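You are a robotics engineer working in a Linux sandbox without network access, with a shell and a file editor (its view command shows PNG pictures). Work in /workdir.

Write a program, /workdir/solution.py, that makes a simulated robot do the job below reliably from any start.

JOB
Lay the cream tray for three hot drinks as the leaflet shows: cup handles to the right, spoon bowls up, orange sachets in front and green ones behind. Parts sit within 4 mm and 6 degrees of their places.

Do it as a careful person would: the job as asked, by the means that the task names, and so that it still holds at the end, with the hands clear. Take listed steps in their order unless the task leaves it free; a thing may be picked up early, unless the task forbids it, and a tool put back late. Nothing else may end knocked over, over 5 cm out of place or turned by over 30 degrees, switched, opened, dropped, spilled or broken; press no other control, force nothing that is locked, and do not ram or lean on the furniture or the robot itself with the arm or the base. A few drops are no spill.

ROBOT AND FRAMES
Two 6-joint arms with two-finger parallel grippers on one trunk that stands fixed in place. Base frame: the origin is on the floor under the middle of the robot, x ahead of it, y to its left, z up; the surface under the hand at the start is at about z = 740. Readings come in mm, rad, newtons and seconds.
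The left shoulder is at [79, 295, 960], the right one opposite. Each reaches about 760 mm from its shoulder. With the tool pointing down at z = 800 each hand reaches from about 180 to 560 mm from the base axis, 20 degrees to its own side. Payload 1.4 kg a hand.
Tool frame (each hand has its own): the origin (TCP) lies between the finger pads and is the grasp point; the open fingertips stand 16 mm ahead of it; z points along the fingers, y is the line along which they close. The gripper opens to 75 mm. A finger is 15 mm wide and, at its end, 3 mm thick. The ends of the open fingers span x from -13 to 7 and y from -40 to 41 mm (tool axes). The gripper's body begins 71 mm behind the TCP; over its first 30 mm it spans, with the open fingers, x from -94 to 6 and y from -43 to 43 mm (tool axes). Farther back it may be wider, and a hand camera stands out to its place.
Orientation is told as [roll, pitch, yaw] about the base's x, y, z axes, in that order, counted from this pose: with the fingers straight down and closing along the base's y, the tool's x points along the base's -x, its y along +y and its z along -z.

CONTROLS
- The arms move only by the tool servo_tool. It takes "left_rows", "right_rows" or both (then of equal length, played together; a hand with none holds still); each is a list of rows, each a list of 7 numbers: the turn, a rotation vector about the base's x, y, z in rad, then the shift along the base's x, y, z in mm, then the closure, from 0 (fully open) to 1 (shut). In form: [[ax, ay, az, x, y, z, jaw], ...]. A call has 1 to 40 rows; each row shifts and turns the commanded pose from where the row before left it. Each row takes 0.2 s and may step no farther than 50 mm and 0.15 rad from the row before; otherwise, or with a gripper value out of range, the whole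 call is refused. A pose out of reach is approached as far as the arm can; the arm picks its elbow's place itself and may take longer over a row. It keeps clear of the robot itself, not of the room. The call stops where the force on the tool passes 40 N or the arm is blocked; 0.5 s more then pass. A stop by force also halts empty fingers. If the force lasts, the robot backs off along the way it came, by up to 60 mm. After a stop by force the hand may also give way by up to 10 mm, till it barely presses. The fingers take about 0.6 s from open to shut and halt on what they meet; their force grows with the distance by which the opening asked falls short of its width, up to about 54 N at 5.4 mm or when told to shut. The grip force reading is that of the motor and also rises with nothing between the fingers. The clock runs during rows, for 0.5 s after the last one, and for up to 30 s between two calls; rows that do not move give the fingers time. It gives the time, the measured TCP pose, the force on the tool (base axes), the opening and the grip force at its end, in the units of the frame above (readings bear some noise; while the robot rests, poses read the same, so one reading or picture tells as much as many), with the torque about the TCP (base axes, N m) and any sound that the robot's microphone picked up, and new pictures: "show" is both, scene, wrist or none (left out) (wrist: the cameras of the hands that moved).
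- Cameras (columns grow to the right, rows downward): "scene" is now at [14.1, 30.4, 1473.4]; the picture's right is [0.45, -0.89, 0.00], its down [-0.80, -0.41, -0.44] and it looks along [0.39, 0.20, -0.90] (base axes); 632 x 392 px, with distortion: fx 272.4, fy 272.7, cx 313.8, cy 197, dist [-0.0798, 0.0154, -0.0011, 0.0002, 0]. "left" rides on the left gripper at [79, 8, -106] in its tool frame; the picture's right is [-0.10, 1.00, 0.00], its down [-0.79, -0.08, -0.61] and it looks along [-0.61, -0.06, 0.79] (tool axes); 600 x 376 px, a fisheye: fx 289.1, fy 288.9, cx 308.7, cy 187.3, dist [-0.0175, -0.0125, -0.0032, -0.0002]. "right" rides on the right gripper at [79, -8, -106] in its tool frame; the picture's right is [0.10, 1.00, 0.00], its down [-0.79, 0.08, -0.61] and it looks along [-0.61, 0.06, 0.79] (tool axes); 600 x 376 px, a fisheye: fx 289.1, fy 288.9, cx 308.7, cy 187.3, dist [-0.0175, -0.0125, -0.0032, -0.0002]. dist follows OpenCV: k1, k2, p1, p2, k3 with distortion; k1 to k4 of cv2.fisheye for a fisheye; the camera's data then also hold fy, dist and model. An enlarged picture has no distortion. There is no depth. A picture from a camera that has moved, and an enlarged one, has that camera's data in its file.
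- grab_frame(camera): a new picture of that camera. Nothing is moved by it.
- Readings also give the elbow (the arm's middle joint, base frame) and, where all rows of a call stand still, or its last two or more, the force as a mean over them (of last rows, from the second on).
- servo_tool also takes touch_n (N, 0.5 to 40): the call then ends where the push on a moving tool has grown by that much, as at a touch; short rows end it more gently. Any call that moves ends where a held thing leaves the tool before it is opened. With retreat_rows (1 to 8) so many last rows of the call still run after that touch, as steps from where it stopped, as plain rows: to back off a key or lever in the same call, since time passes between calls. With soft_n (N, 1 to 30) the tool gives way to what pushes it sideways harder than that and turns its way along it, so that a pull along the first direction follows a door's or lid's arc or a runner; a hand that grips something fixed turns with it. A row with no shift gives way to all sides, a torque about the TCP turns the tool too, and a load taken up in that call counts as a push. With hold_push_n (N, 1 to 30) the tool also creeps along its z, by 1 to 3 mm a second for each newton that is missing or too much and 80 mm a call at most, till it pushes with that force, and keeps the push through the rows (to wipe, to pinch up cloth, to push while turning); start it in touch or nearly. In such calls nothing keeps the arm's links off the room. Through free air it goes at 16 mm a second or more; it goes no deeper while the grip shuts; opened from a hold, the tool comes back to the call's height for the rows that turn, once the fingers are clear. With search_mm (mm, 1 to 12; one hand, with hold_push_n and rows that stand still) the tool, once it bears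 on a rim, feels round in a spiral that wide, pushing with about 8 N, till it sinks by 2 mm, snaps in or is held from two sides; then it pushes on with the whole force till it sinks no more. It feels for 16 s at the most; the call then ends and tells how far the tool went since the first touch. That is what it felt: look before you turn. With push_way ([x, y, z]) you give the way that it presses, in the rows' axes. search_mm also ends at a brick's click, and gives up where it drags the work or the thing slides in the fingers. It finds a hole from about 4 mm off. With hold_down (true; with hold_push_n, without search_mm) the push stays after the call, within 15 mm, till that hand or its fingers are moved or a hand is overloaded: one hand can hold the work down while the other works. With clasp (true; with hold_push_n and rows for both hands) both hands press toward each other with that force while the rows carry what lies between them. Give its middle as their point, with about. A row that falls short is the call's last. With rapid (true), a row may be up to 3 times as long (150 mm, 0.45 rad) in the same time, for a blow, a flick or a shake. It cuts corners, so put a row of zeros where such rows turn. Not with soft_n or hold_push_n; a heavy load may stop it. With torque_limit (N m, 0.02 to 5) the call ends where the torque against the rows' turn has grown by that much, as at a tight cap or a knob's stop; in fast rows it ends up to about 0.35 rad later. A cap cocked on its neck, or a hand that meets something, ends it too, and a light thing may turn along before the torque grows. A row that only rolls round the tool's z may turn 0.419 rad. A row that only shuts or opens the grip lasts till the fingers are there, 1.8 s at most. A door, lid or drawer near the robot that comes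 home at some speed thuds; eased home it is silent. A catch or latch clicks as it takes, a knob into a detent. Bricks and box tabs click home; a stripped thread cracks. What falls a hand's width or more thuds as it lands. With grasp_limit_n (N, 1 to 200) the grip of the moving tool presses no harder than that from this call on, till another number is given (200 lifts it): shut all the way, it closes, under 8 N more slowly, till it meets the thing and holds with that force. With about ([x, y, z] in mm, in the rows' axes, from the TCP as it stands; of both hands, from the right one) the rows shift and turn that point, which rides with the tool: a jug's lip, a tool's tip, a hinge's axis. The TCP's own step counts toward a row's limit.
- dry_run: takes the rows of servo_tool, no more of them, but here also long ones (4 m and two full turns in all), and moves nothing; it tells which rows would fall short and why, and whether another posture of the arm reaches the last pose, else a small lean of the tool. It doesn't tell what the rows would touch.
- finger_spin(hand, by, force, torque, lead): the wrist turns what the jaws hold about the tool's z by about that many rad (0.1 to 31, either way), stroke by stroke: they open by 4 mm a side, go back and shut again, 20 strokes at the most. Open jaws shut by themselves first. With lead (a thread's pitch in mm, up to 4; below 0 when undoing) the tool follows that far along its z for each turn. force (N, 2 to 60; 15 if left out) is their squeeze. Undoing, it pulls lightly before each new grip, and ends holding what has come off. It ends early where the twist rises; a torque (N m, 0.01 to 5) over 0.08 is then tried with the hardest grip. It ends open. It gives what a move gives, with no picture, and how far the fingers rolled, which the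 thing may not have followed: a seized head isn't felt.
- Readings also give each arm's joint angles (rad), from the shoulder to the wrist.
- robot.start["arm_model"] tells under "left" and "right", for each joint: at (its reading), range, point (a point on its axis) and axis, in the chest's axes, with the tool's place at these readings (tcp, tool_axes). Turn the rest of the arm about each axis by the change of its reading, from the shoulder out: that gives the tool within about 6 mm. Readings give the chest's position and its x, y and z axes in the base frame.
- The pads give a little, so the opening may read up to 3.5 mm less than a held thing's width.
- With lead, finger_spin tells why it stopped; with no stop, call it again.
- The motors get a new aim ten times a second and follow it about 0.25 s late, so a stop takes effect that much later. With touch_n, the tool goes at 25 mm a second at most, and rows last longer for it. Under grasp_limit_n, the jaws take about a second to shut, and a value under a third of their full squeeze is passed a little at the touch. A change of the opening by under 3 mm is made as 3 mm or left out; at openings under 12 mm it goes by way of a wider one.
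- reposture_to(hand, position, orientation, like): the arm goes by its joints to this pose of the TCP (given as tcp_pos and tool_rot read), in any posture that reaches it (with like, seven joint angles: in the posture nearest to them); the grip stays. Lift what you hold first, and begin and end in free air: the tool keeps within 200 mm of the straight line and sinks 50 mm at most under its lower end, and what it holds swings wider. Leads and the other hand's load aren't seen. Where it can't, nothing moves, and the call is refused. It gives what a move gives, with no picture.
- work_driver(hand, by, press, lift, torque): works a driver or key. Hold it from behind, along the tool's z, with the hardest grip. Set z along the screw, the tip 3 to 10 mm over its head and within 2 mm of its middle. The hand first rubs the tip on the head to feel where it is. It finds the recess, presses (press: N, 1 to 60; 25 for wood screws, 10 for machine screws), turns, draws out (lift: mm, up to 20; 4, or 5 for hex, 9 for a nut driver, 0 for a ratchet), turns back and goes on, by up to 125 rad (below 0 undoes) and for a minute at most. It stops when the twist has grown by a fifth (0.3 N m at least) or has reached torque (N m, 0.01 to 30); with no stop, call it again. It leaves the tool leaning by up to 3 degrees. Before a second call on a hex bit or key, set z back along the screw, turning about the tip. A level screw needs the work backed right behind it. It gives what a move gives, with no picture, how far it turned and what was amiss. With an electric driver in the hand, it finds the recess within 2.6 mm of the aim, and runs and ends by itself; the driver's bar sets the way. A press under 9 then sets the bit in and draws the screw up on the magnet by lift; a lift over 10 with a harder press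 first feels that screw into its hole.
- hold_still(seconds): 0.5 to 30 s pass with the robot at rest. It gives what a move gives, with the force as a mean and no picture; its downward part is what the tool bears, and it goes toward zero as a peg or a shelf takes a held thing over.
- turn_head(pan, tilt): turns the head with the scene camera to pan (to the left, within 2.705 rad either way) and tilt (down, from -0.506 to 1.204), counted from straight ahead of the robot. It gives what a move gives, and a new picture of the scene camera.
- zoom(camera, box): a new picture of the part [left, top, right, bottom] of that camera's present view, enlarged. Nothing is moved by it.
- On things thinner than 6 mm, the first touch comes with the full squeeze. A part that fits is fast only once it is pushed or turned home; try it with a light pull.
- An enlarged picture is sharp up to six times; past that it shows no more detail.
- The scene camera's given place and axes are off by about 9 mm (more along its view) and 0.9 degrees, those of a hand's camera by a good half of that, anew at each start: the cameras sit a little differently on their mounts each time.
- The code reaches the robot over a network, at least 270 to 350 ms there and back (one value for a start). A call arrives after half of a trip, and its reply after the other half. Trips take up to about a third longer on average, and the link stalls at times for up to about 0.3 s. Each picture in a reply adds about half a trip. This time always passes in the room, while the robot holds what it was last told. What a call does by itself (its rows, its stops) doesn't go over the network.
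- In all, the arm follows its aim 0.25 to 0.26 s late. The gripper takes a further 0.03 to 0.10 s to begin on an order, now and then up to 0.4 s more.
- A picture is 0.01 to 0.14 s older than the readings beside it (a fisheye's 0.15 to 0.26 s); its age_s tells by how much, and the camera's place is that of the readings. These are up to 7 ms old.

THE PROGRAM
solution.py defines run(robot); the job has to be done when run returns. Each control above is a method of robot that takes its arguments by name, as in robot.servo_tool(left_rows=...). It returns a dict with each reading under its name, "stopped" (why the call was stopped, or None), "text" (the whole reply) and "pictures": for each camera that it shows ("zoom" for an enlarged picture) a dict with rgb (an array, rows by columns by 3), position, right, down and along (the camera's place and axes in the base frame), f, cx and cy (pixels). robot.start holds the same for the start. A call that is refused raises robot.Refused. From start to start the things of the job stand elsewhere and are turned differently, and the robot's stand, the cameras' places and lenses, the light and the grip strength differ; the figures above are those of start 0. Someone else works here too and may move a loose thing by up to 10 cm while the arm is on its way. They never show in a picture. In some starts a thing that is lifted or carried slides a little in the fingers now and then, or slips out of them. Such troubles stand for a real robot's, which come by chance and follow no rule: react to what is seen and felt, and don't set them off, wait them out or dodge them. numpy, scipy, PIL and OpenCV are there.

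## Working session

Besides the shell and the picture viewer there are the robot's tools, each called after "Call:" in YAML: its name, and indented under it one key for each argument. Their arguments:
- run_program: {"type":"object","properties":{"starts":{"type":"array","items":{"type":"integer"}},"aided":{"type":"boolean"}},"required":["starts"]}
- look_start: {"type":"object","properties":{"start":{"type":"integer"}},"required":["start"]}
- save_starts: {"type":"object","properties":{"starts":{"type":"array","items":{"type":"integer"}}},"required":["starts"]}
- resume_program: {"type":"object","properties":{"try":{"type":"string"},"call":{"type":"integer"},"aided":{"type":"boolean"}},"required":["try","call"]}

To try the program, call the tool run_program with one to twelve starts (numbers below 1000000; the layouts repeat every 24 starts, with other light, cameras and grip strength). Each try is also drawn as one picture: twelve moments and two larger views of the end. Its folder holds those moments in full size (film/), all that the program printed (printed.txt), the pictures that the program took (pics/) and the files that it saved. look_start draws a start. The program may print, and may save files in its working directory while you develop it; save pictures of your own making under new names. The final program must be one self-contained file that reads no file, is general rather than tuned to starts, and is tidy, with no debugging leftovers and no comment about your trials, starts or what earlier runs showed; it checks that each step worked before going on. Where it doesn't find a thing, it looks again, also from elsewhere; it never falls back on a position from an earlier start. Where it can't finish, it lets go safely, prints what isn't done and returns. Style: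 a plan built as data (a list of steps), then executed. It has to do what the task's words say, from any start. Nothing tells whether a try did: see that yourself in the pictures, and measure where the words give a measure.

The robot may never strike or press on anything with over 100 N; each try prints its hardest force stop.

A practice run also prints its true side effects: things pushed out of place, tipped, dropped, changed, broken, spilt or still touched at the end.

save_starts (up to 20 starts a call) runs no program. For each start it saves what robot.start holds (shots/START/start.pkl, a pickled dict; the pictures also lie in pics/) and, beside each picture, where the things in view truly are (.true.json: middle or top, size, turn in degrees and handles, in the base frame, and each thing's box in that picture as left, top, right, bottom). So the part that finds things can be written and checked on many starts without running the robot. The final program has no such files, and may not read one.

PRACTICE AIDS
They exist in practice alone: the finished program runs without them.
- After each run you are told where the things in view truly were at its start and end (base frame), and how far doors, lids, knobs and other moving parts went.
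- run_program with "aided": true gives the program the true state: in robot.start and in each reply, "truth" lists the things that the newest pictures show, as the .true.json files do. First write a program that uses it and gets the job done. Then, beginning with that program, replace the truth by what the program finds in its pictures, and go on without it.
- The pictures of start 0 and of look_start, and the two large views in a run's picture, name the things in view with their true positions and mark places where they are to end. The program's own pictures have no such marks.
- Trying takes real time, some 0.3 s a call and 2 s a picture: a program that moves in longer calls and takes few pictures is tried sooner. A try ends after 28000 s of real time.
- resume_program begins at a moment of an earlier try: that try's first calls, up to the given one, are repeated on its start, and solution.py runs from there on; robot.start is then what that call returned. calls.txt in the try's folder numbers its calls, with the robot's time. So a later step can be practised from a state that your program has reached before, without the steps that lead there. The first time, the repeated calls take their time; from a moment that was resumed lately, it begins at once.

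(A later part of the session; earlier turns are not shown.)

View /workdir/m.png

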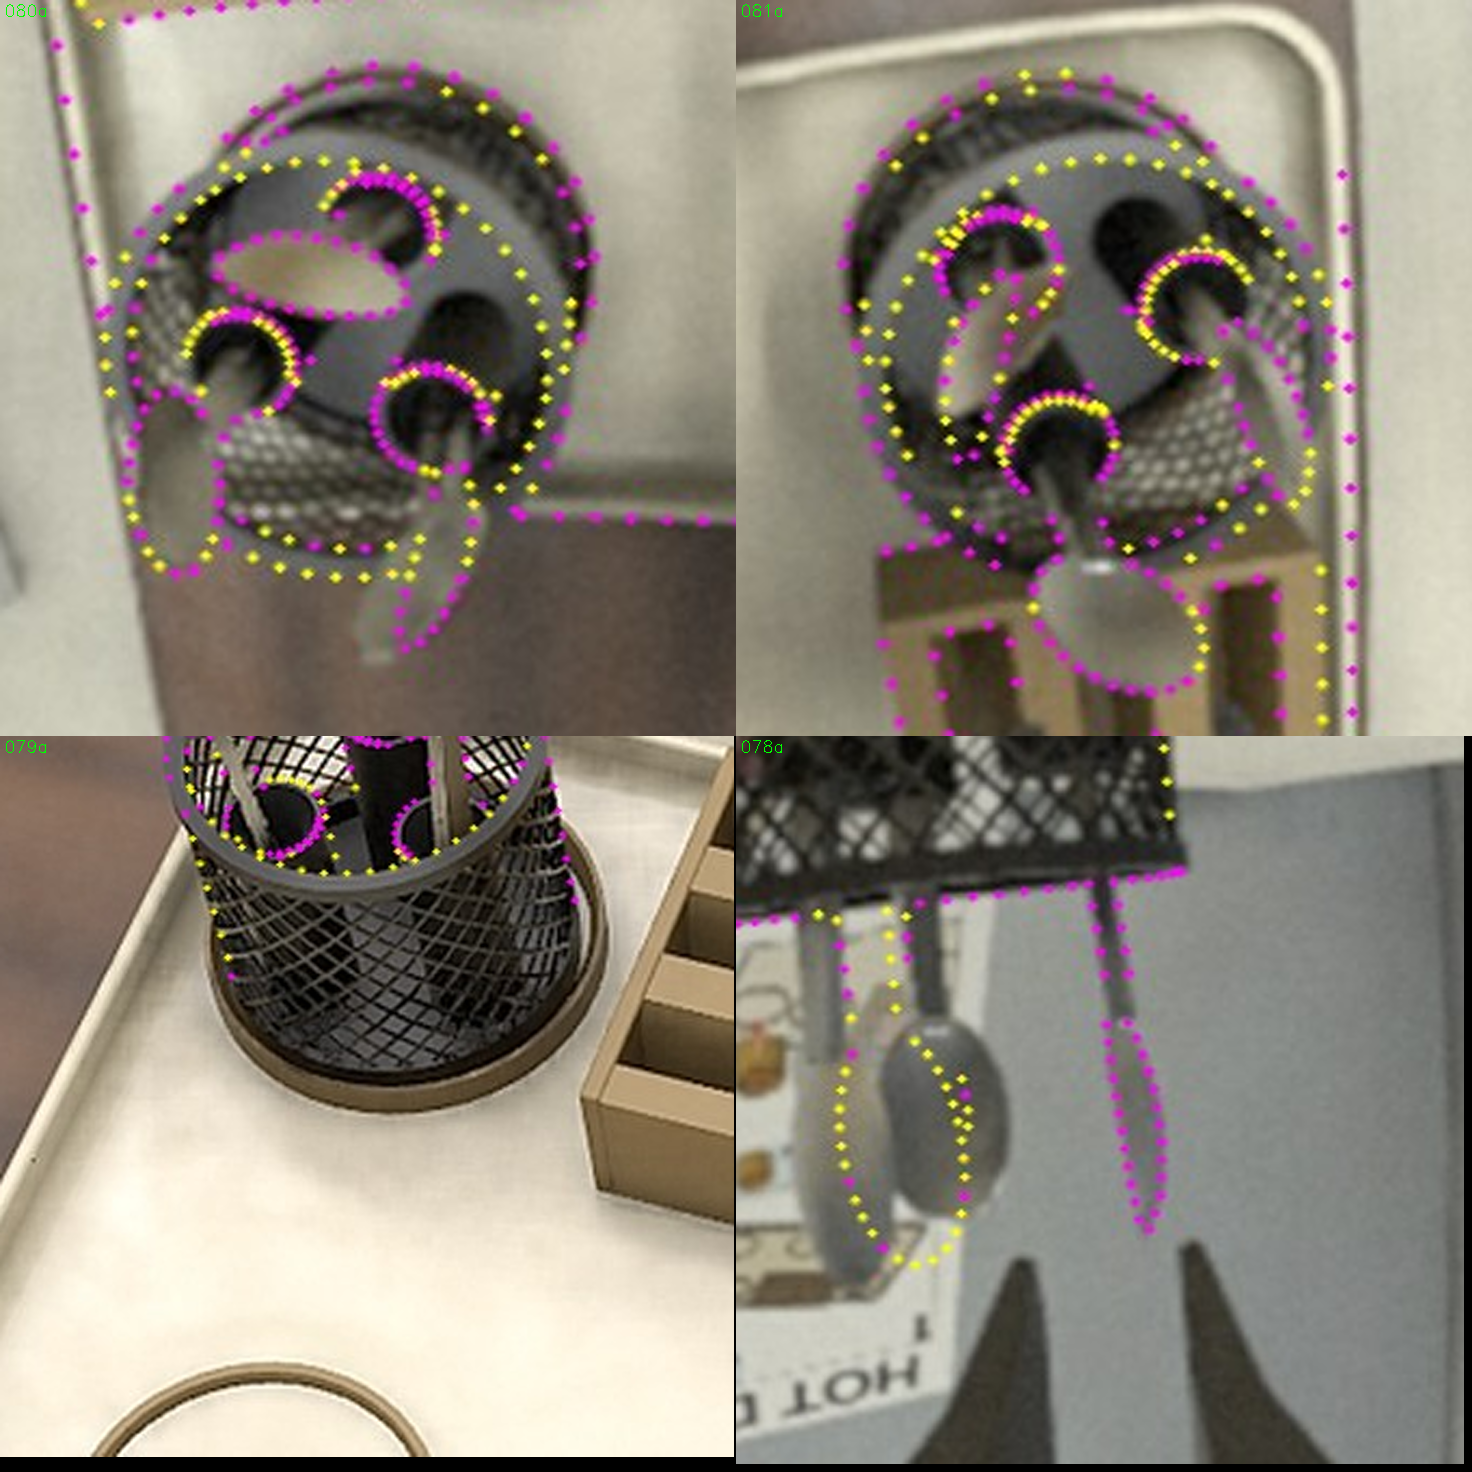

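```bash
cd /workdir; f() { awk '/^inspect/{n++} n>=1' runs/033_start$1/log.txt | grep -v '^doubts\|^  lower\|at rim\|put cost\|approach\|released\|12 90' | cut -c1-170; }; f 109 | head -48; echo; f 139 | grep -B14 -A12 "did not get"
```

```text
L071! c428 cam[-0.1 0.2 -0.1 -0.0 -0.0 0.1] hhol 0.45/133 [-0.0 -0.3 0.2 -0.0 0.0 -0.8] tray 0.90/338
inspect L071 holder 12 -90 mine 70.8 147.8 40.3 -2.2 0.0 TRUE 70.0 148.0 40.0 1.0 0.0
inspect L071 spoon 12 -90 mine 85.3 148.0 67.9 83.3 5.2 TRUE 93.0 148.0 69.0 0.0 3.0
inspect L071 spoon 12 -90 mine 62.8 129.9 68.4 -118.8 2.3 TRUE 62.0 130.0 69.0 240.0 3.0
inspect L071 spoon 12 -90 mine 61.4 164.6 68.3 119.1 0.6 TRUE 60.0 165.0 69.0 121.0 0.0
===== spoon 2 call 431 clock 812.1 cpu 71
route spoon 22.2 left True False
L072! c434 cam[0.1 -0.4 0.4 0.0 -0.0 -0.1] sspo 0.58/26 [0.3 0.3 0.0 -4.2 3.6 0.5] hhol 0.71/274 [-0.3 -0.0 -0.0 -0.3 0.3 1.1] tray 0.96/648
L073! c436 cam[-0.2 0.2 -0.1 0.0 -0.0 0.0] sspo 0.69/16 [0.0 -0.0 -0.0 -0.0 -0.0 0.0] hhol 0.64/143 [0.1 -0.1 0.1 -0.0 -0.0 0.4] tray 0.93/285
L074! c443 cam[0.2 0.5 -0.1 -0.0 -0.0 0.1] sspo 0.92/12 [0.1 0.0 0.1 1.2 1.8 0.5] hhol 0.61/150 [-0.7 0.3 1.6 0.8 3.2 1.0] tray 0.90/281
  at [-0.2 -0.8 -0.3  2.2  5.7  2.1] [-1.4  0.3  1.5]
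  width 0.0
TROUBLE Trouble('the left hand did not get the spoon') call 446 carry_out:2456 pick:2074 take:2060
measure L075 holder 0.69/127 #0 0.69 mine 71.2 149.8 41.8 -3.6 3.2 TRUE 72.0 150.0 40.0 -5.0 0.0
measure L075 spoon 0.62/21 #4 0.46 mine 93.0 148.9 68.6 83.3 3.3 TRUE 95.0 148.0 69.0 -5.0 6.0
measure L075 spoon 0.90/30 #1 0.60 mine 61.2 135.4 70.5 -121.2 2.4 TRUE 62.0 136.0 69.0 238.0 3.0
measure L075 spoon 0.77/30 #0 0.77 mine 63.5 166.7 70.5 116.2 2.5 TRUE 65.0 170.0 69.0 105.0 2.0
L076! c458 cam[-0.4 -0.4 -0.3 -0.0 -0.0 -0.0] hhol 0.49/131 [0.4 -0.1 -0.1 -0.1 0.1 -0.9] tray 0.99/137
L077! c460 cam[-0.2 -0.1 0.1 -0.0 0.0 0.1] hhol 0.46/131 [-0.0 0.0 -0.0 -0.1 -0.0 -0.8] tray 0.90/329
inspect L077 holder 12 -90 mine 71.6 149.8 41.7 -5.3 3.3 TRUE 72.0 150.0 40.0 -5.0 0.0
inspect L077 spoon 12 -90 mine 93.4 148.2 68.5 81.5 3.4 TRUE 95.0 148.0 69.0 -5.0 6.0
inspect L077 spoon 12 -90 mine 61.8 136.2 70.4 -122.5 3.0 TRUE 62.0 136.0 69.0 238.0 3.0
inspect L077 spoon 12 -90 mine 64.6 168.0 70.3 114.5 2.9 TRUE 65.0 170.0 69.0 105.0 2.0
===== spoon 3 call 463 clock 886.5 cpu 77
TROUBLE again Trouble('there is no way to bring the spoon to its place') call 463 attempt:2472 carry_out:2448 next_move:2441
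===== spoon 7 call 465 clock 886.5 cpu 79
TROUBLE again Trouble('there is no way to bring the spoon to its place') call 465 attempt:2472 carry_out:2448 next_move:2441
===== holder 1 call 467 clock 886.5 cpu 80
route holder 2.3 left True A
L078! c471 cam[0.1 0.5 0.6 0.1 -0.1 0.0] hhol 0.72/74 [1.1 0.7 -0.9 0.1 -1.0 1.9] tray 0.95/448
L079 c473 cam[-0.5 -0.4 -0.6 0.1 0.0 0.0] hhol 0.95/41 [0.1 -0.1 -0.3 -0.0 0.0 -0.5] tray 0.83/161
L080 c482 cam[-0.0 0.2 0.3 0.0 -0.0 -0.0] hhol 0.79/39 [-0.1 -0.1 -0.3 -0.0 0.0 -0.9] tray 0.63/86
  at [-0.2 -0.2 -1.0 -1.0  0.5 -2.3] [-2.5  1.3  0.6]
  width 71.3
L081 c484 cam[0.0 0.1 -0.0 0.0 0.0 -0.0] hhol 0.85/34 [0.1 -0.1 -0.2 -0.0 0.1 0.2] tray 0.76/86
  turn [ 0.2 -1.6  0.3 -0.1 -0.2  5.2] [-0.7 -0.3  2.5] mine 72.2 150.2 40.3 -5.2 0.2 TRUE 72.0 150.0 40.0 -5.0 0.0
L082 c490 cam[0.3 -0.0 0.5 -0.0 -0.0 0.0] hhol 0.76/34 [0.1 -0.0 -0.2 0.0 0.1 0.2] tray 0.74/87
  turn [-1.7 -0.6 -0.0  0.0  0.6  0.2] [ 2.3 -1.6  1.8] mine 73.6 149.4 40.6 -0.2 0.6 TRUE 73.0 149.0 40.0 0.0 1.0
L083 c495 cam[-0.0 0.1 0.2 -0.0 -0.0 0.0] hhol 0.76/33 [0.1 0.0 -0.3 0.2 0.1 0.3] tray 0.75/88
  turn [-0.4 -0.1 -0.7  0.2  1.2  0.2] [ 2.3 -1.1  2.1] mine 71.9 148.9 41.3 -0.2 1.2 TRUE 72.0 150.0 41.0 1.0 2.0
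L084! c505 cam[-0.4 0.6 -0.5 0.1 0.0 0.0] hhol 0.56/89 [-0.1 0.0 -0.7 1.6 -0.7 0.1] tray 0.91/445
placed holder 1.2/0.1 mine 71.4 147.9 40.6 -0.1 0.0 TRUE 71.0 148.0 40.0 -3.0 0.0
measure L085 holder 0.69/131 #0 0.69 mine 71.0 147.8 40.6 -2.8 0.0 TRUE 71.0 148.0 40.0 -3.0 0.0
measure L085 spoon 0.78/23 #11 0.61 mine 93.7 147.4 68.4 169.2 2.6 TRUE 94.0 146.0 69.0 -3.0 6.0
measure L085 spoon 0.83/30 #0 0.83 mine 61.0 131.8 69.2 -119.6 0.8 TRUE 61.0 131.0 69.0 241.0 0.0
measure L085 spoon 0.69/26 #0 0.69 mine 61.5 164.6 69.8 116.0 0.8 TRUE 60.0 165.0 69.0 112.0 2.0
L086! c509 cam[-0.0 -0.7 -0.0 -0.1 0.0 -0.0] hhol 0.45/137 [0.1 0.1 0.0 0.0 -0.0 1.4] tray 0.94/146
L087! c511 cam[0.1 0.1 0.1 0.0 -0.0 0.0] hhol 0.53/126 [1.6 -1.2 0.6 -0.4 -0.9 -2.9] tray 0.92/465

L099! c558 cam[0.1 -0.4 -0.1 -0.0 -0.0 -0.1] hhol 0.56/135 [0.0 -0.0 0.0 -0.0 0.0 0.1] tray 0.97/154
L100! c560 cam[-0.3 0.2 -0.0 -0.0 0.0 0.0] hhol 0.56/132 [0.2 0.0 0.0 0.0 -0.0 -0.7] tray 0.92/491
inspect L100 holder 12 -90 mine 70.9 148.6 40.6 2.2 0.0 TRUE 71.6 147.8 40.0 2.0 0.0
inspect L100 spoon 12 -90 mine 85.1 150.4 68.1 0.2 2.9 TRUE 94.6 149.4 69.0 2.0 6.0
inspect L100 spoon 12 -90 mine 62.1 131.7 69.0 -118.4 0.7 TRUE 62.3 130.9 69.0 242.0 0.0
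inspect L100 spoon 12 -90 mine 61.1 164.2 68.6 120.7 0.5 TRUE 61.9 164.9 69.0 120.0 0.0
===== spoon 1 call 563 clock 1135.9 cpu 92
route spoon 27.3 left True A
L101! c567 cam[-0.5 -0.6 -0.2 -0.0 0.0 -0.1] sspo 0.61/31 [-0.0 -0.4 -0.0 5.3 -0.1 0.5] hhol 0.69/265 [-0.1 -0.3 -0.0 -0.1 -0.1 0.4] tray 0.95/567
L102! c569 cam[-0.1 0.4 0.1 0.1 0.0 0.0] sspo 0.67/21 [-0.2 0.0 -0.0 -0.3 0.8 -0.0] hhol 0.65/133 [-0.4 -0.2 0.8 0.1 0.7 -1.2] tray 0.94/242
L103! c577 cam[-0.1 -0.4 -0.2 0.0 -0.0 0.0] sspo 0.73/22 [-0.1 -0.0 0.0 -0.0 -0.4 1.1] hhol 0.54/112 [0.1 0.3 -0.0 0.1 -0.0 -0.6] tray 0.96/195
  at [-0.2  0.6  0.7 -0.5  0.4  0.3] [-2.6 -0.4 -0.6]
  pinch [ 0.0 -0.5 -0.2 -0.5 -0.2 -0.2]
  width 0.0
TROUBLE Trouble('the left hand did not get the spoon') call 580 carry_out:2454 adjust:2170 take:2060
measure L104 holder 0.75/130 #0 0.75 mine 71.7 148.1 41.4 5.5 0.0 TRUE 73.6 147.7 40.0 4.0 0.0
measure L104 spoon 0.92/24 #3 0.39 mine 96.1 150.2 69.2 5.3 5.1 TRUE 96.6 149.3 69.0 5.0 6.0
measure L104 spoon 0.87/30 #0 0.87 mine 61.3 131.1 69.8 -114.5 1.4 TRUE 63.3 130.9 69.0 244.0 3.0
measure L104 spoon 0.96/26 #0 0.96 mine 60.8 163.0 69.5 123.6 0.6 TRUE 62.9 163.9 69.0 122.0 0.0
L105! c592 cam[-0.2 -0.4 -0.1 -0.0 -0.0 -0.0] hhol 0.53/128 [0.6 0.2 -0.1 0.0 -0.1 -0.2] tray 0.94/159
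L106! c594 cam[-0.3 0.3 -0.1 0.0 0.0 0.0] hhol 0.58/130 [0.1 0.1 -0.0 0.0 -0.0 -1.0] tray 0.91/414
inspect L106 holder 12 -90 mine 72.3 148.3 41.3 4.4 0.0 TRUE 73.6 147.7 40.0 4.0 0.0
inspect L106 spoon 12 -90 mine 96.8 149.9 69.1 4.1 5.0 TRUE 96.6 149.3 69.0 5.0 6.0
inspect L106 spoon 12 -90 mine 61.9 131.8 69.6 -116.6 1.3 TRUE 63.3 130.9 69.0 244.0 3.0
inspect L106 spoon 12 -90 mine 61.9 163.5 69.3 122.4 0.7 TRUE 62.9 163.9 69.0 122.0 0.0
===== spoon 2 call 597 clock 1222.3 cpu 98
TROUBLE again Trouble('there is no way to bring the spoon to its place') call 597 attempt:2472 carry_out:2448 next_move:2441
```

```bash
cd /workdir; for s in 109 139 133 124 118 136; do echo "== $s"; grep '^route\|^placed\|^measure.*holder\|pinch\|^  turn' runs/033_start$s/log.txt | sed 's/measure L[0-9]* holder.*mine/   H/' | cut -c1-130 | head -32; done
```

```text
== 109
route holder 1.9 left True False
placed holder 1.4/0.1 mine 71.7 147.4 40.6 0.1 0.0 TRUE 72.0 147.0 40.0 1.0 0.0
   H 71.7 147.3 40.6 1.1 0.0 TRUE 72.0 147.0 40.0 1.0 0.0
route spoon 27.2 right True True
placed spoon 3.9/4.1 mine 86.6 148.2 68.1 -0.9 4.1 TRUE 87.0 149.0 69.0 0.0 6.0
   H 71.2 147.8 40.3 2.6 0.0 TRUE 71.0 148.0 40.0 2.0 0.0
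route spoon 52.2 right False True
placed spoon 1.0/2.2 mine 62.3 130.1 68.2 152.4 0.9 TRUE 62.0 129.0 69.0 152.0 2.0
   H 71.6 147.8 40.2 2.2 0.0 TRUE 71.0 148.0 40.0 2.0 0.0
route spoon 20.9 left True False
placed spoon 2.3/2.0 mine 62.6 129.8 68.6 -121.4 2.0 TRUE 62.0 129.0 69.0 240.0 3.0
   H 70.6 147.6 40.7 -1.2 0.0 TRUE 70.0 148.0 40.0 0.0 0.0
route spoon 18.7 right True True
placed spoon 0.5/0.9 mine 62.0 164.8 68.1 118.8 0.7 TRUE 60.0 165.0 69.0 121.0 0.0
   H 70.8 148.1 40.1 -0.5 0.0 TRUE 70.0 148.0 40.0 1.0 0.0
route spoon 22.2 left True False
   H 71.2 149.8 41.8 -3.6 3.2 TRUE 72.0 150.0 40.0 -5.0 0.0
route holder 2.3 left True A
  turn [ 0.2 -1.6  0.3 -0.1 -0.2  5.2] [-0.7 -0.3  2.5] mine 72.2 150.2 40.3 -5.2 0.2 TRUE 72.0 150.0 40.0 -5.0 0.0
  turn [-1.7 -0.6 -0.0  0.0  0.6  0.2] [ 2.3 -1.6  1.8] mine 73.6 149.4 40.6 -0.2 0.6 TRUE 73.0 149.0 40.0 0.0 1.0
  turn [-0.4 -0.1 -0.7  0.2  1.2  0.2] [ 2.3 -1.1  2.1] mine 71.9 148.9 41.3 -0.2 1.2 TRUE 72.0 150.0 41.0 1.0 2.0
placed holder 1.2/0.1 mine 71.4 147.9 40.6 -0.1 0.0 TRUE 71.0 148.0 40.0 -3.0 0.0
   H 71.0 147.8 40.6 -2.8 0.0 TRUE 71.0 148.0 40.0 -3.0 0.0
route holder 3.7 left True A
  turn [-0.3  0.6 -0.4  0.0  0.3  1.7] [0.3 0.3 0.3] mine 72.4 148.1 41.0 -1.7 0.3 TRUE 72.0 148.0 41.0 -3.0 0.0
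  turn [-1.8  1.4 -0.7  0.5  0.6  0.1] [-1.6  0.1  0.1] mine 73.7 147.6 41.3 -0.1 0.8 TRUE 72.0 148.0 42.0 -2.0 0.0
  turn [ 1.1 -0.0  0.2  0.5 -0.2 -0.2] [-0.2 -0.5 -0.3] mine 71.3 149.0 40.4 0.2 0.5 TRUE 70.0 149.0 40.0 -1.0 0.0
  turn [-0.6 -0.0 -1.1  0.5  0.1 -0.0] [-1.6 -0.5 -0.3] mine 72.8 149.0 41.7 0.0 0.5 TRUE 71.0 149.0 42.0 -1.0 0.0
placed holder 1.0/1.2 mine 72.5 149.7 40.6 -1.2 0.0 TRUE 71.0 150.0 40.0 -2.0 0.0
   H 71.9 149.6 40.6 -1.0 0.0 TRUE 71.0 150.0 40.0 -2.0 0.0
route spoon 0.3 left True A
  pinch [-0.0 -0.4  0.3 -0.3  0.3 -0.1]
== 139
route holder 7.5 left True False
placed holder 1.2/0.7 mine 73.2 147.9 40.6 -0.7 0.0 TRUE 74.6 147.7 40.0 1.0 0.0
   H 73.7 148.1 40.6 2.1 0.0 TRUE 74.6 147.7 40.0 1.0 0.0
route spoon 24.9 right True True
placed spoon 2.6/2.8 mine 90.1 149.5 68.8 1.6 2.1 TRUE 89.6 147.5 69.0 4.0 4.0
   H 72.7 147.2 40.8 0.2 0.0 TRUE 73.6 146.7 40.0 0.0 0.0
route spoon 43.4 right False True
placed spoon 0.5/2.5 mine 64.7 129.5 68.9 -179.6 0.4 TRUE 64.3 129.9 69.0 179.0 0.0
   H 72.3 146.9 40.9 0.9 0.0 TRUE 72.6 146.8 40.0 0.0 0.0
route spoon 19.0 left True False
placed spoon 0.3/0.4 mine 61.6 131.4 68.9 -120.7 0.2 TRUE 62.3 130.9 69.0 240.0 0.0
   H 70.7 147.8 40.9 0.1 0.0 TRUE 72.6 147.8 40.0 0.0 0.0
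route spoon 23.1 right True True
placed spoon 0.6/0.5 mine 62.1 165.3 68.6 118.6 0.5 TRUE 62.9 165.9 69.0 118.0 0.0
   H 70.6 149.1 40.6 -0.2 0.0 TRUE 71.6 148.8 40.0 0.0 0.0
route holder 2.7 left True A
  turn [ 2.4 -0.1  0.2 -0.2 -0.3  1.9] [-0.8  0.8  1.7] mine 70.1 148.8 40.4 -1.9 0.4 TRUE 71.6 148.8 40.0 0.0 0.0
  turn [0.1 0.1 0.4 0.1 0.0 0.3] [-2.5 -0.4  3.3] mine 72.2 148.7 40.2 -0.3 0.1 TRUE 72.6 148.8 40.0 1.0 0.0
placed holder 0.8/0.5 mine 71.6 148.5 40.6 0.5 0.0 TRUE 71.6 148.8 40.0 2.0 0.0
   H 71.6 148.7 40.6 3.9 0.0 TRUE 71.6 148.8 40.0 2.0 0.0
route holder 3.0 left True A
  turn [ 0.6 -0.3  0.1 -0.1  0.0 -2.1] [-2.3  0.7  1.7] mine 71.7 149.0 40.5 2.1 0.1 TRUE 71.6 148.8 40.0 3.0 0.0
  turn [-0.6 -0.7  0.2 -0.1 -0.2 -0.5] [-0.4  0.9  3.4] mine 73.0 149.3 40.4 0.5 0.2 TRUE 73.6 148.7 40.0 1.0 0.0
  turn [-0.6  0.6  0.4 -0.1  0.0 -0.4] [1.6 2.3 3.1] mine 72.8 148.1 40.2 0.4 0.1 TRUE 73.6 147.7 40.0 1.0 0.0
  turn [-0.4  0.3  0.3 -0.0  0.3 -0.6] [2.5 0.9 1.8] mine 72.5 148.3 40.3 0.6 0.3 TRUE 72.6 147.8 40.0 1.0 0.0
placed holder 1.5/3.1 mine 71.7 150.1 40.6 3.1 0.0 TRUE 71.6 149.8 40.0 5.0 0.0
   H 71.3 150.1 40.6 6.0 0.0 TRUE 71.6 149.8 40.0 5.0 0.0
route holder 3.1 left True A
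  turn [ 0.5 -0.7  0.5  0.1 -0.2 -6.3] [-3.0  0.5  1.6] mine 71.9 149.4 40.1 6.3 0.2 TRUE 72.6 149.8 40.0 5.0 0.0
  turn [ 0.5 -0.4  0.3 -0.3  0.0 -0.5] [2.9 1.0 0.4] mine 71.8 149.0 40.3 0.5 0.3 TRUE 71.6 149.8 40.0 -1.0 0.0
placed holder 1.1/1.2 mine 71.2 148.6 40.6 1.2 0.0 TRUE 71.6 147.8 40.0 2.0 0.0
   H 70.6 148.7 40.6 2.9 0.0 TRUE 71.6 147.8 40.0 2.0 0.0
== 133
route holder 1.9 left True False
placed holder 1.1/1.4 mine 72.5 147.6 40.6 1.4 0.0 TRUE 72.0 147.0 40.0 2.0 0.0
   H 72.6 147.3 40.6 1.9 0.0 TRUE 72.0 147.0 40.0 2.0 0.0
route spoon 24.8 right True True
placed spoon 4.0/3.5 mine 87.2 147.2 68.5 0.2 3.4 TRUE 88.0 147.0 69.0 1.0 6.0
   H 71.8 147.0 40.6 -0.5 0.0 TRUE 72.0 147.0 40.0 -1.0 0.0
route spoon 55.4 right False True
placed spoon 0.0/1.8 mine 62.8 130.1 68.6 149.3 0.0 TRUE 61.0 130.0 69.0 151.0 0.0
   H 72.1 147.4 40.6 1.4 0.0 TRUE 71.0 147.0 40.0 -1.0 0.0
route spoon 28.0 left True False
placed spoon 2.1/2.2 mine 62.5 129.8 68.6 -119.5 1.9 TRUE 59.0 128.0 69.0 240.0 4.0
   H 70.3 148.1 40.6 -0.9 0.0 TRUE 70.0 148.0 40.0 0.0 0.0
route spoon 20.0 right True True
placed spoon 0.4/0.4 mine 61.9 164.7 68.2 118.6 0.4 TRUE 61.0 166.0 69.0 119.0 0.0
   H 71.2 149.0 40.2 0.6 0.0 TRUE 70.0 149.0 40.0 -1.0 0.0
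route spoon 0.4 left True A
  pinch [ 0.5  0.1  1.4  0.1  0.0 -0.6]
placed spoon 0.1/0.3 mine 61.4 132.2 68.7 -119.9 0.2 TRUE 61.0 132.0 69.0 239.0 0.0
   H 70.8 148.7 40.7 0.2 0.0 TRUE 70.0 149.0 40.0 -1.0 0.0
== 124
route holder 5.9 left True False
placed holder 0.8/0.2 mine 73.0 149.1 40.6 -0.2 0.0 TRUE 72.0 149.0 40.0 2.0 0.0
   H 72.6 148.7 40.6 1.7 0.0 TRUE 72.0 149.0 40.0 2.0 0.0
route spoon 26.6 right True True
placed spoon 3.4/4.1 mine 88.4 148.5 68.1 -3.2 3.5 TRUE 89.0 149.0 69.0 -2.0 5.0
   H 72.8 148.4 40.3 0.7 0.0 TRUE 72.0 149.0 40.0 1.0 0.0
route spoon 15.9 right True True
placed spoon 0.8/2.1 mine 61.8 132.3 68.1 -121.5 0.8 TRUE 60.0 132.0 69.0 239.0 0.0
   H 71.1 148.4 40.1 -0.8 0.0 TRUE 71.0 148.0 40.0 -2.0 0.0
route spoon 26.2 right True True
placed spoon 1.1/2.3 mine 62.6 165.6 68.1 117.1 1.0 TRUE 62.0 167.0 69.0 115.0 2.0
   H 70.7 149.1 40.1 1.2 0.0 TRUE 70.0 149.0 40.0 0.0 0.0
route holder 2.9 left True A
  turn [ 2.1 -0.1  0.3 -0.0 -0.3  0.5] [-1.2  0.2  2.0] mine 70.4 148.7 40.3 -0.5 0.3 TRUE 70.0 149.0 40.0 0.0 0.0
  turn [ 0.2  0.1  0.1  0.1 -0.4  0.4] [-2.3 -0.1  0.2] mine 72.4 148.7 40.5 -0.4 0.4 TRUE 72.0 149.0 40.0 0.0 0.0
placed holder 0.1/0.0 mine 72.2 148.7 40.6 0.0 0.0 TRUE 72.0 149.0 40.0 0.0 0.0
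   H 72.0 148.6 40.6 0.3 0.0 TRUE 72.0 149.0 40.0 0.0 0.0
route spoon 0.4 left True A
  pinch [ 0.8 -0.0  1.7 -0.4  0.0 -0.3]
placed spoon 1.1/0.9 mine 62.2 166.1 68.8 118.3 0.8 TRUE 61.0 167.0 69.0 120.0 0.0
   H 71.7 148.6 40.8 0.4 0.0 TRUE 72.0 149.0 40.0 0.0 0.0
route spoon 10.4 left True A
  pinch [ 0.0  0.1 -0.2 -0.6 -0.4 -0.1]
placed spoon 0.3/0.3 mine 90.4 149.4 68.5 0.2 0.3 TRUE 89.0 150.0 69.0 0.0 0.0
   H 71.3 149.0 40.5 1.1 0.0 TRUE 71.0 149.0 40.0 1.0 0.0
== 118
route holder 3.2 left True False
placed holder 0.9/0.7 mine 73.1 148.2 40.6 -0.7 0.0 TRUE 73.0 148.0 40.0 123.0 0.0
   H 73.3 148.2 40.6 4.0 0.0 TRUE 73.0 148.0 40.0 123.0 0.0
route spoon 14.5 right True True
placed spoon 2.8/2.8 mine 88.6 150.8 68.4 3.4 2.6 TRUE 88.0 150.0 69.0 1.0 4.0
   H 71.3 148.5 40.5 4.5 0.0 TRUE 71.0 149.0 40.0 124.0 0.0
route spoon 30.2 right False True
placed spoon 1.6/2.4 mine 62.0 130.0 68.4 152.5 1.3 TRUE 61.0 130.0 69.0 152.0 2.0
   H 71.2 148.5 40.4 4.4 0.0 TRUE 71.0 148.0 40.0 124.0 0.0
route spoon 2.7 left True False
placed spoon 1.3/1.7 mine 90.7 149.3 67.6 3.4 1.2 TRUE 90.0 149.0 69.0 4.0 2.0
   H 73.1 148.6 39.7 2.5 0.0 TRUE 73.0 148.0 40.0 123.0 0.0
route spoon 10.4 left True False
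placed spoon 2.1/2.4 mine 61.5 130.6 68.6 -116.0 1.9 TRUE 61.0 130.0 69.0 243.0 2.0
   H 71.7 147.9 40.6 2.9 0.0 TRUE 72.0 148.0 40.0 122.0 0.0
route spoon 25.0 right True True
placed spoon 0.5/0.6 mine 61.5 164.3 68.7 120.4 0.4 TRUE 62.0 165.0 69.0 121.0 0.0
   H 71.8 148.3 40.7 1.4 0.0 TRUE 72.0 148.0 40.0 121.0 0.0
== 136
route holder 3.5 left True False
placed holder 0.5/0.5 mine 72.8 148.5 40.6 0.5 0.0 TRUE 72.0 148.0 40.0 122.0 0.0
   H 72.7 148.3 40.6 1.9 0.0 TRUE 72.0 148.0 40.0 122.0 0.0
route spoon 15.1 right True True
placed spoon 2.0/2.4 mine 92.4 147.0 68.5 0.2 1.6 TRUE 92.0 147.0 69.0 3.0 2.0
   H 72.2 147.8 40.6 1.6 0.0 TRUE 72.0 148.0 40.0 122.0 0.0
route spoon 25.3 right False True
placed spoon 0.4/1.3 mine 64.1 129.9 68.7 -177.5 0.3 TRUE 63.0 131.0 69.0 181.0 0.0
   H 72.1 147.7 40.7 1.3 0.0 TRUE 72.0 148.0 40.0 122.0 0.0
route spoon 1.8 left True False
placed spoon 0.6/0.6 mine 63.3 130.4 68.9 -118.5 0.6 TRUE 63.0 130.0 69.0 242.0 0.0
   H 71.9 147.7 40.9 2.9 0.0 TRUE 72.0 148.0 40.0 122.0 0.0
route spoon 21.0 right True True
placed spoon 0.4/1.4 mine 60.2 164.2 68.8 123.8 0.5 TRUE 61.0 167.0 69.0 124.0 2.0
   H 71.1 148.8 40.8 3.8 0.0 TRUE 71.0 149.0 40.0 124.0 0.0
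route spoon 2.2 left True A
  pinch [ 0.2 -0.1  0.7  0.1 -0.6  0.9]
placed spoon 2.4/1.9 mine 90.5 152.4 68.7 3.2 1.9 TRUE 90.0 152.0 69.0 5.0 3.0
   H 70.9 148.9 40.8 3.4 0.0 TRUE 70.0 149.0 40.0 123.0 0.0
route holder 2.4 left True A
  turn [ 1.7 -0.2  0.2  0.1 -0.4 -2.6] [-2.2 -0.4  2.7] mine 70.8 149.0 40.4 2.6 0.4 TRUE 71.0 149.0 40.0 123.0 0.0
  turn [ 0.5 -0.4  0.1  0.1 -0.1 -1.4] [-3.9  0.5  3.6] mine 71.8 149.1 40.5 1.4 0.2 TRUE 72.0 150.0 40.0 123.0 0.0
  turn [-0.5 -0.1  0.3  0.0  0.1  0.2] [-1.4 -0.1  2.7] mine 72.8 148.8 40.3 -0.2 0.1 TRUE 72.0 150.0 40.0 121.0 0.0
placed holder 1.2/1.2 mine 71.5 149.6 40.6 1.2 0.0 TRUE 71.0 150.0 40.0 124.0 0.0
   H 71.4 149.7 40.6 3.5 0.0 TRUE 71.0 150.0 40.0 124.0 0.0
route spoon 1.9 left True A
  pinch [-1.3  0.3 -0.4 -0.1  0.4  0.7]
placed spoon 2.3/2.1 mine 90.7 152.8 68.6 1.8 1.9 TRUE 91.0 153.0 69.0 3.0 2.0
   H 71.1 149.7 40.6 4.1 0.0 TRUE 71.0 150.0 40.0 123.0 0.0
route holder 2.4 left True A
  turn [ 1.5 -0.8  0.0 -0.6 -0.3 -2.5] [-1.5 -0.4 -0.1] mine 71.0 149.2 40.6 2.5 0.6 TRUE 71.0 149.0 40.0 124.0 0.0
  turn [-0.0 -0.5  0.1  0.6 -0.3 -1.8] [-3.4 -1.0  4.2] mine 72.5 149.5 40.5 1.8 0.6 TRUE 71.0 150.0 40.0 122.0 1.0
```

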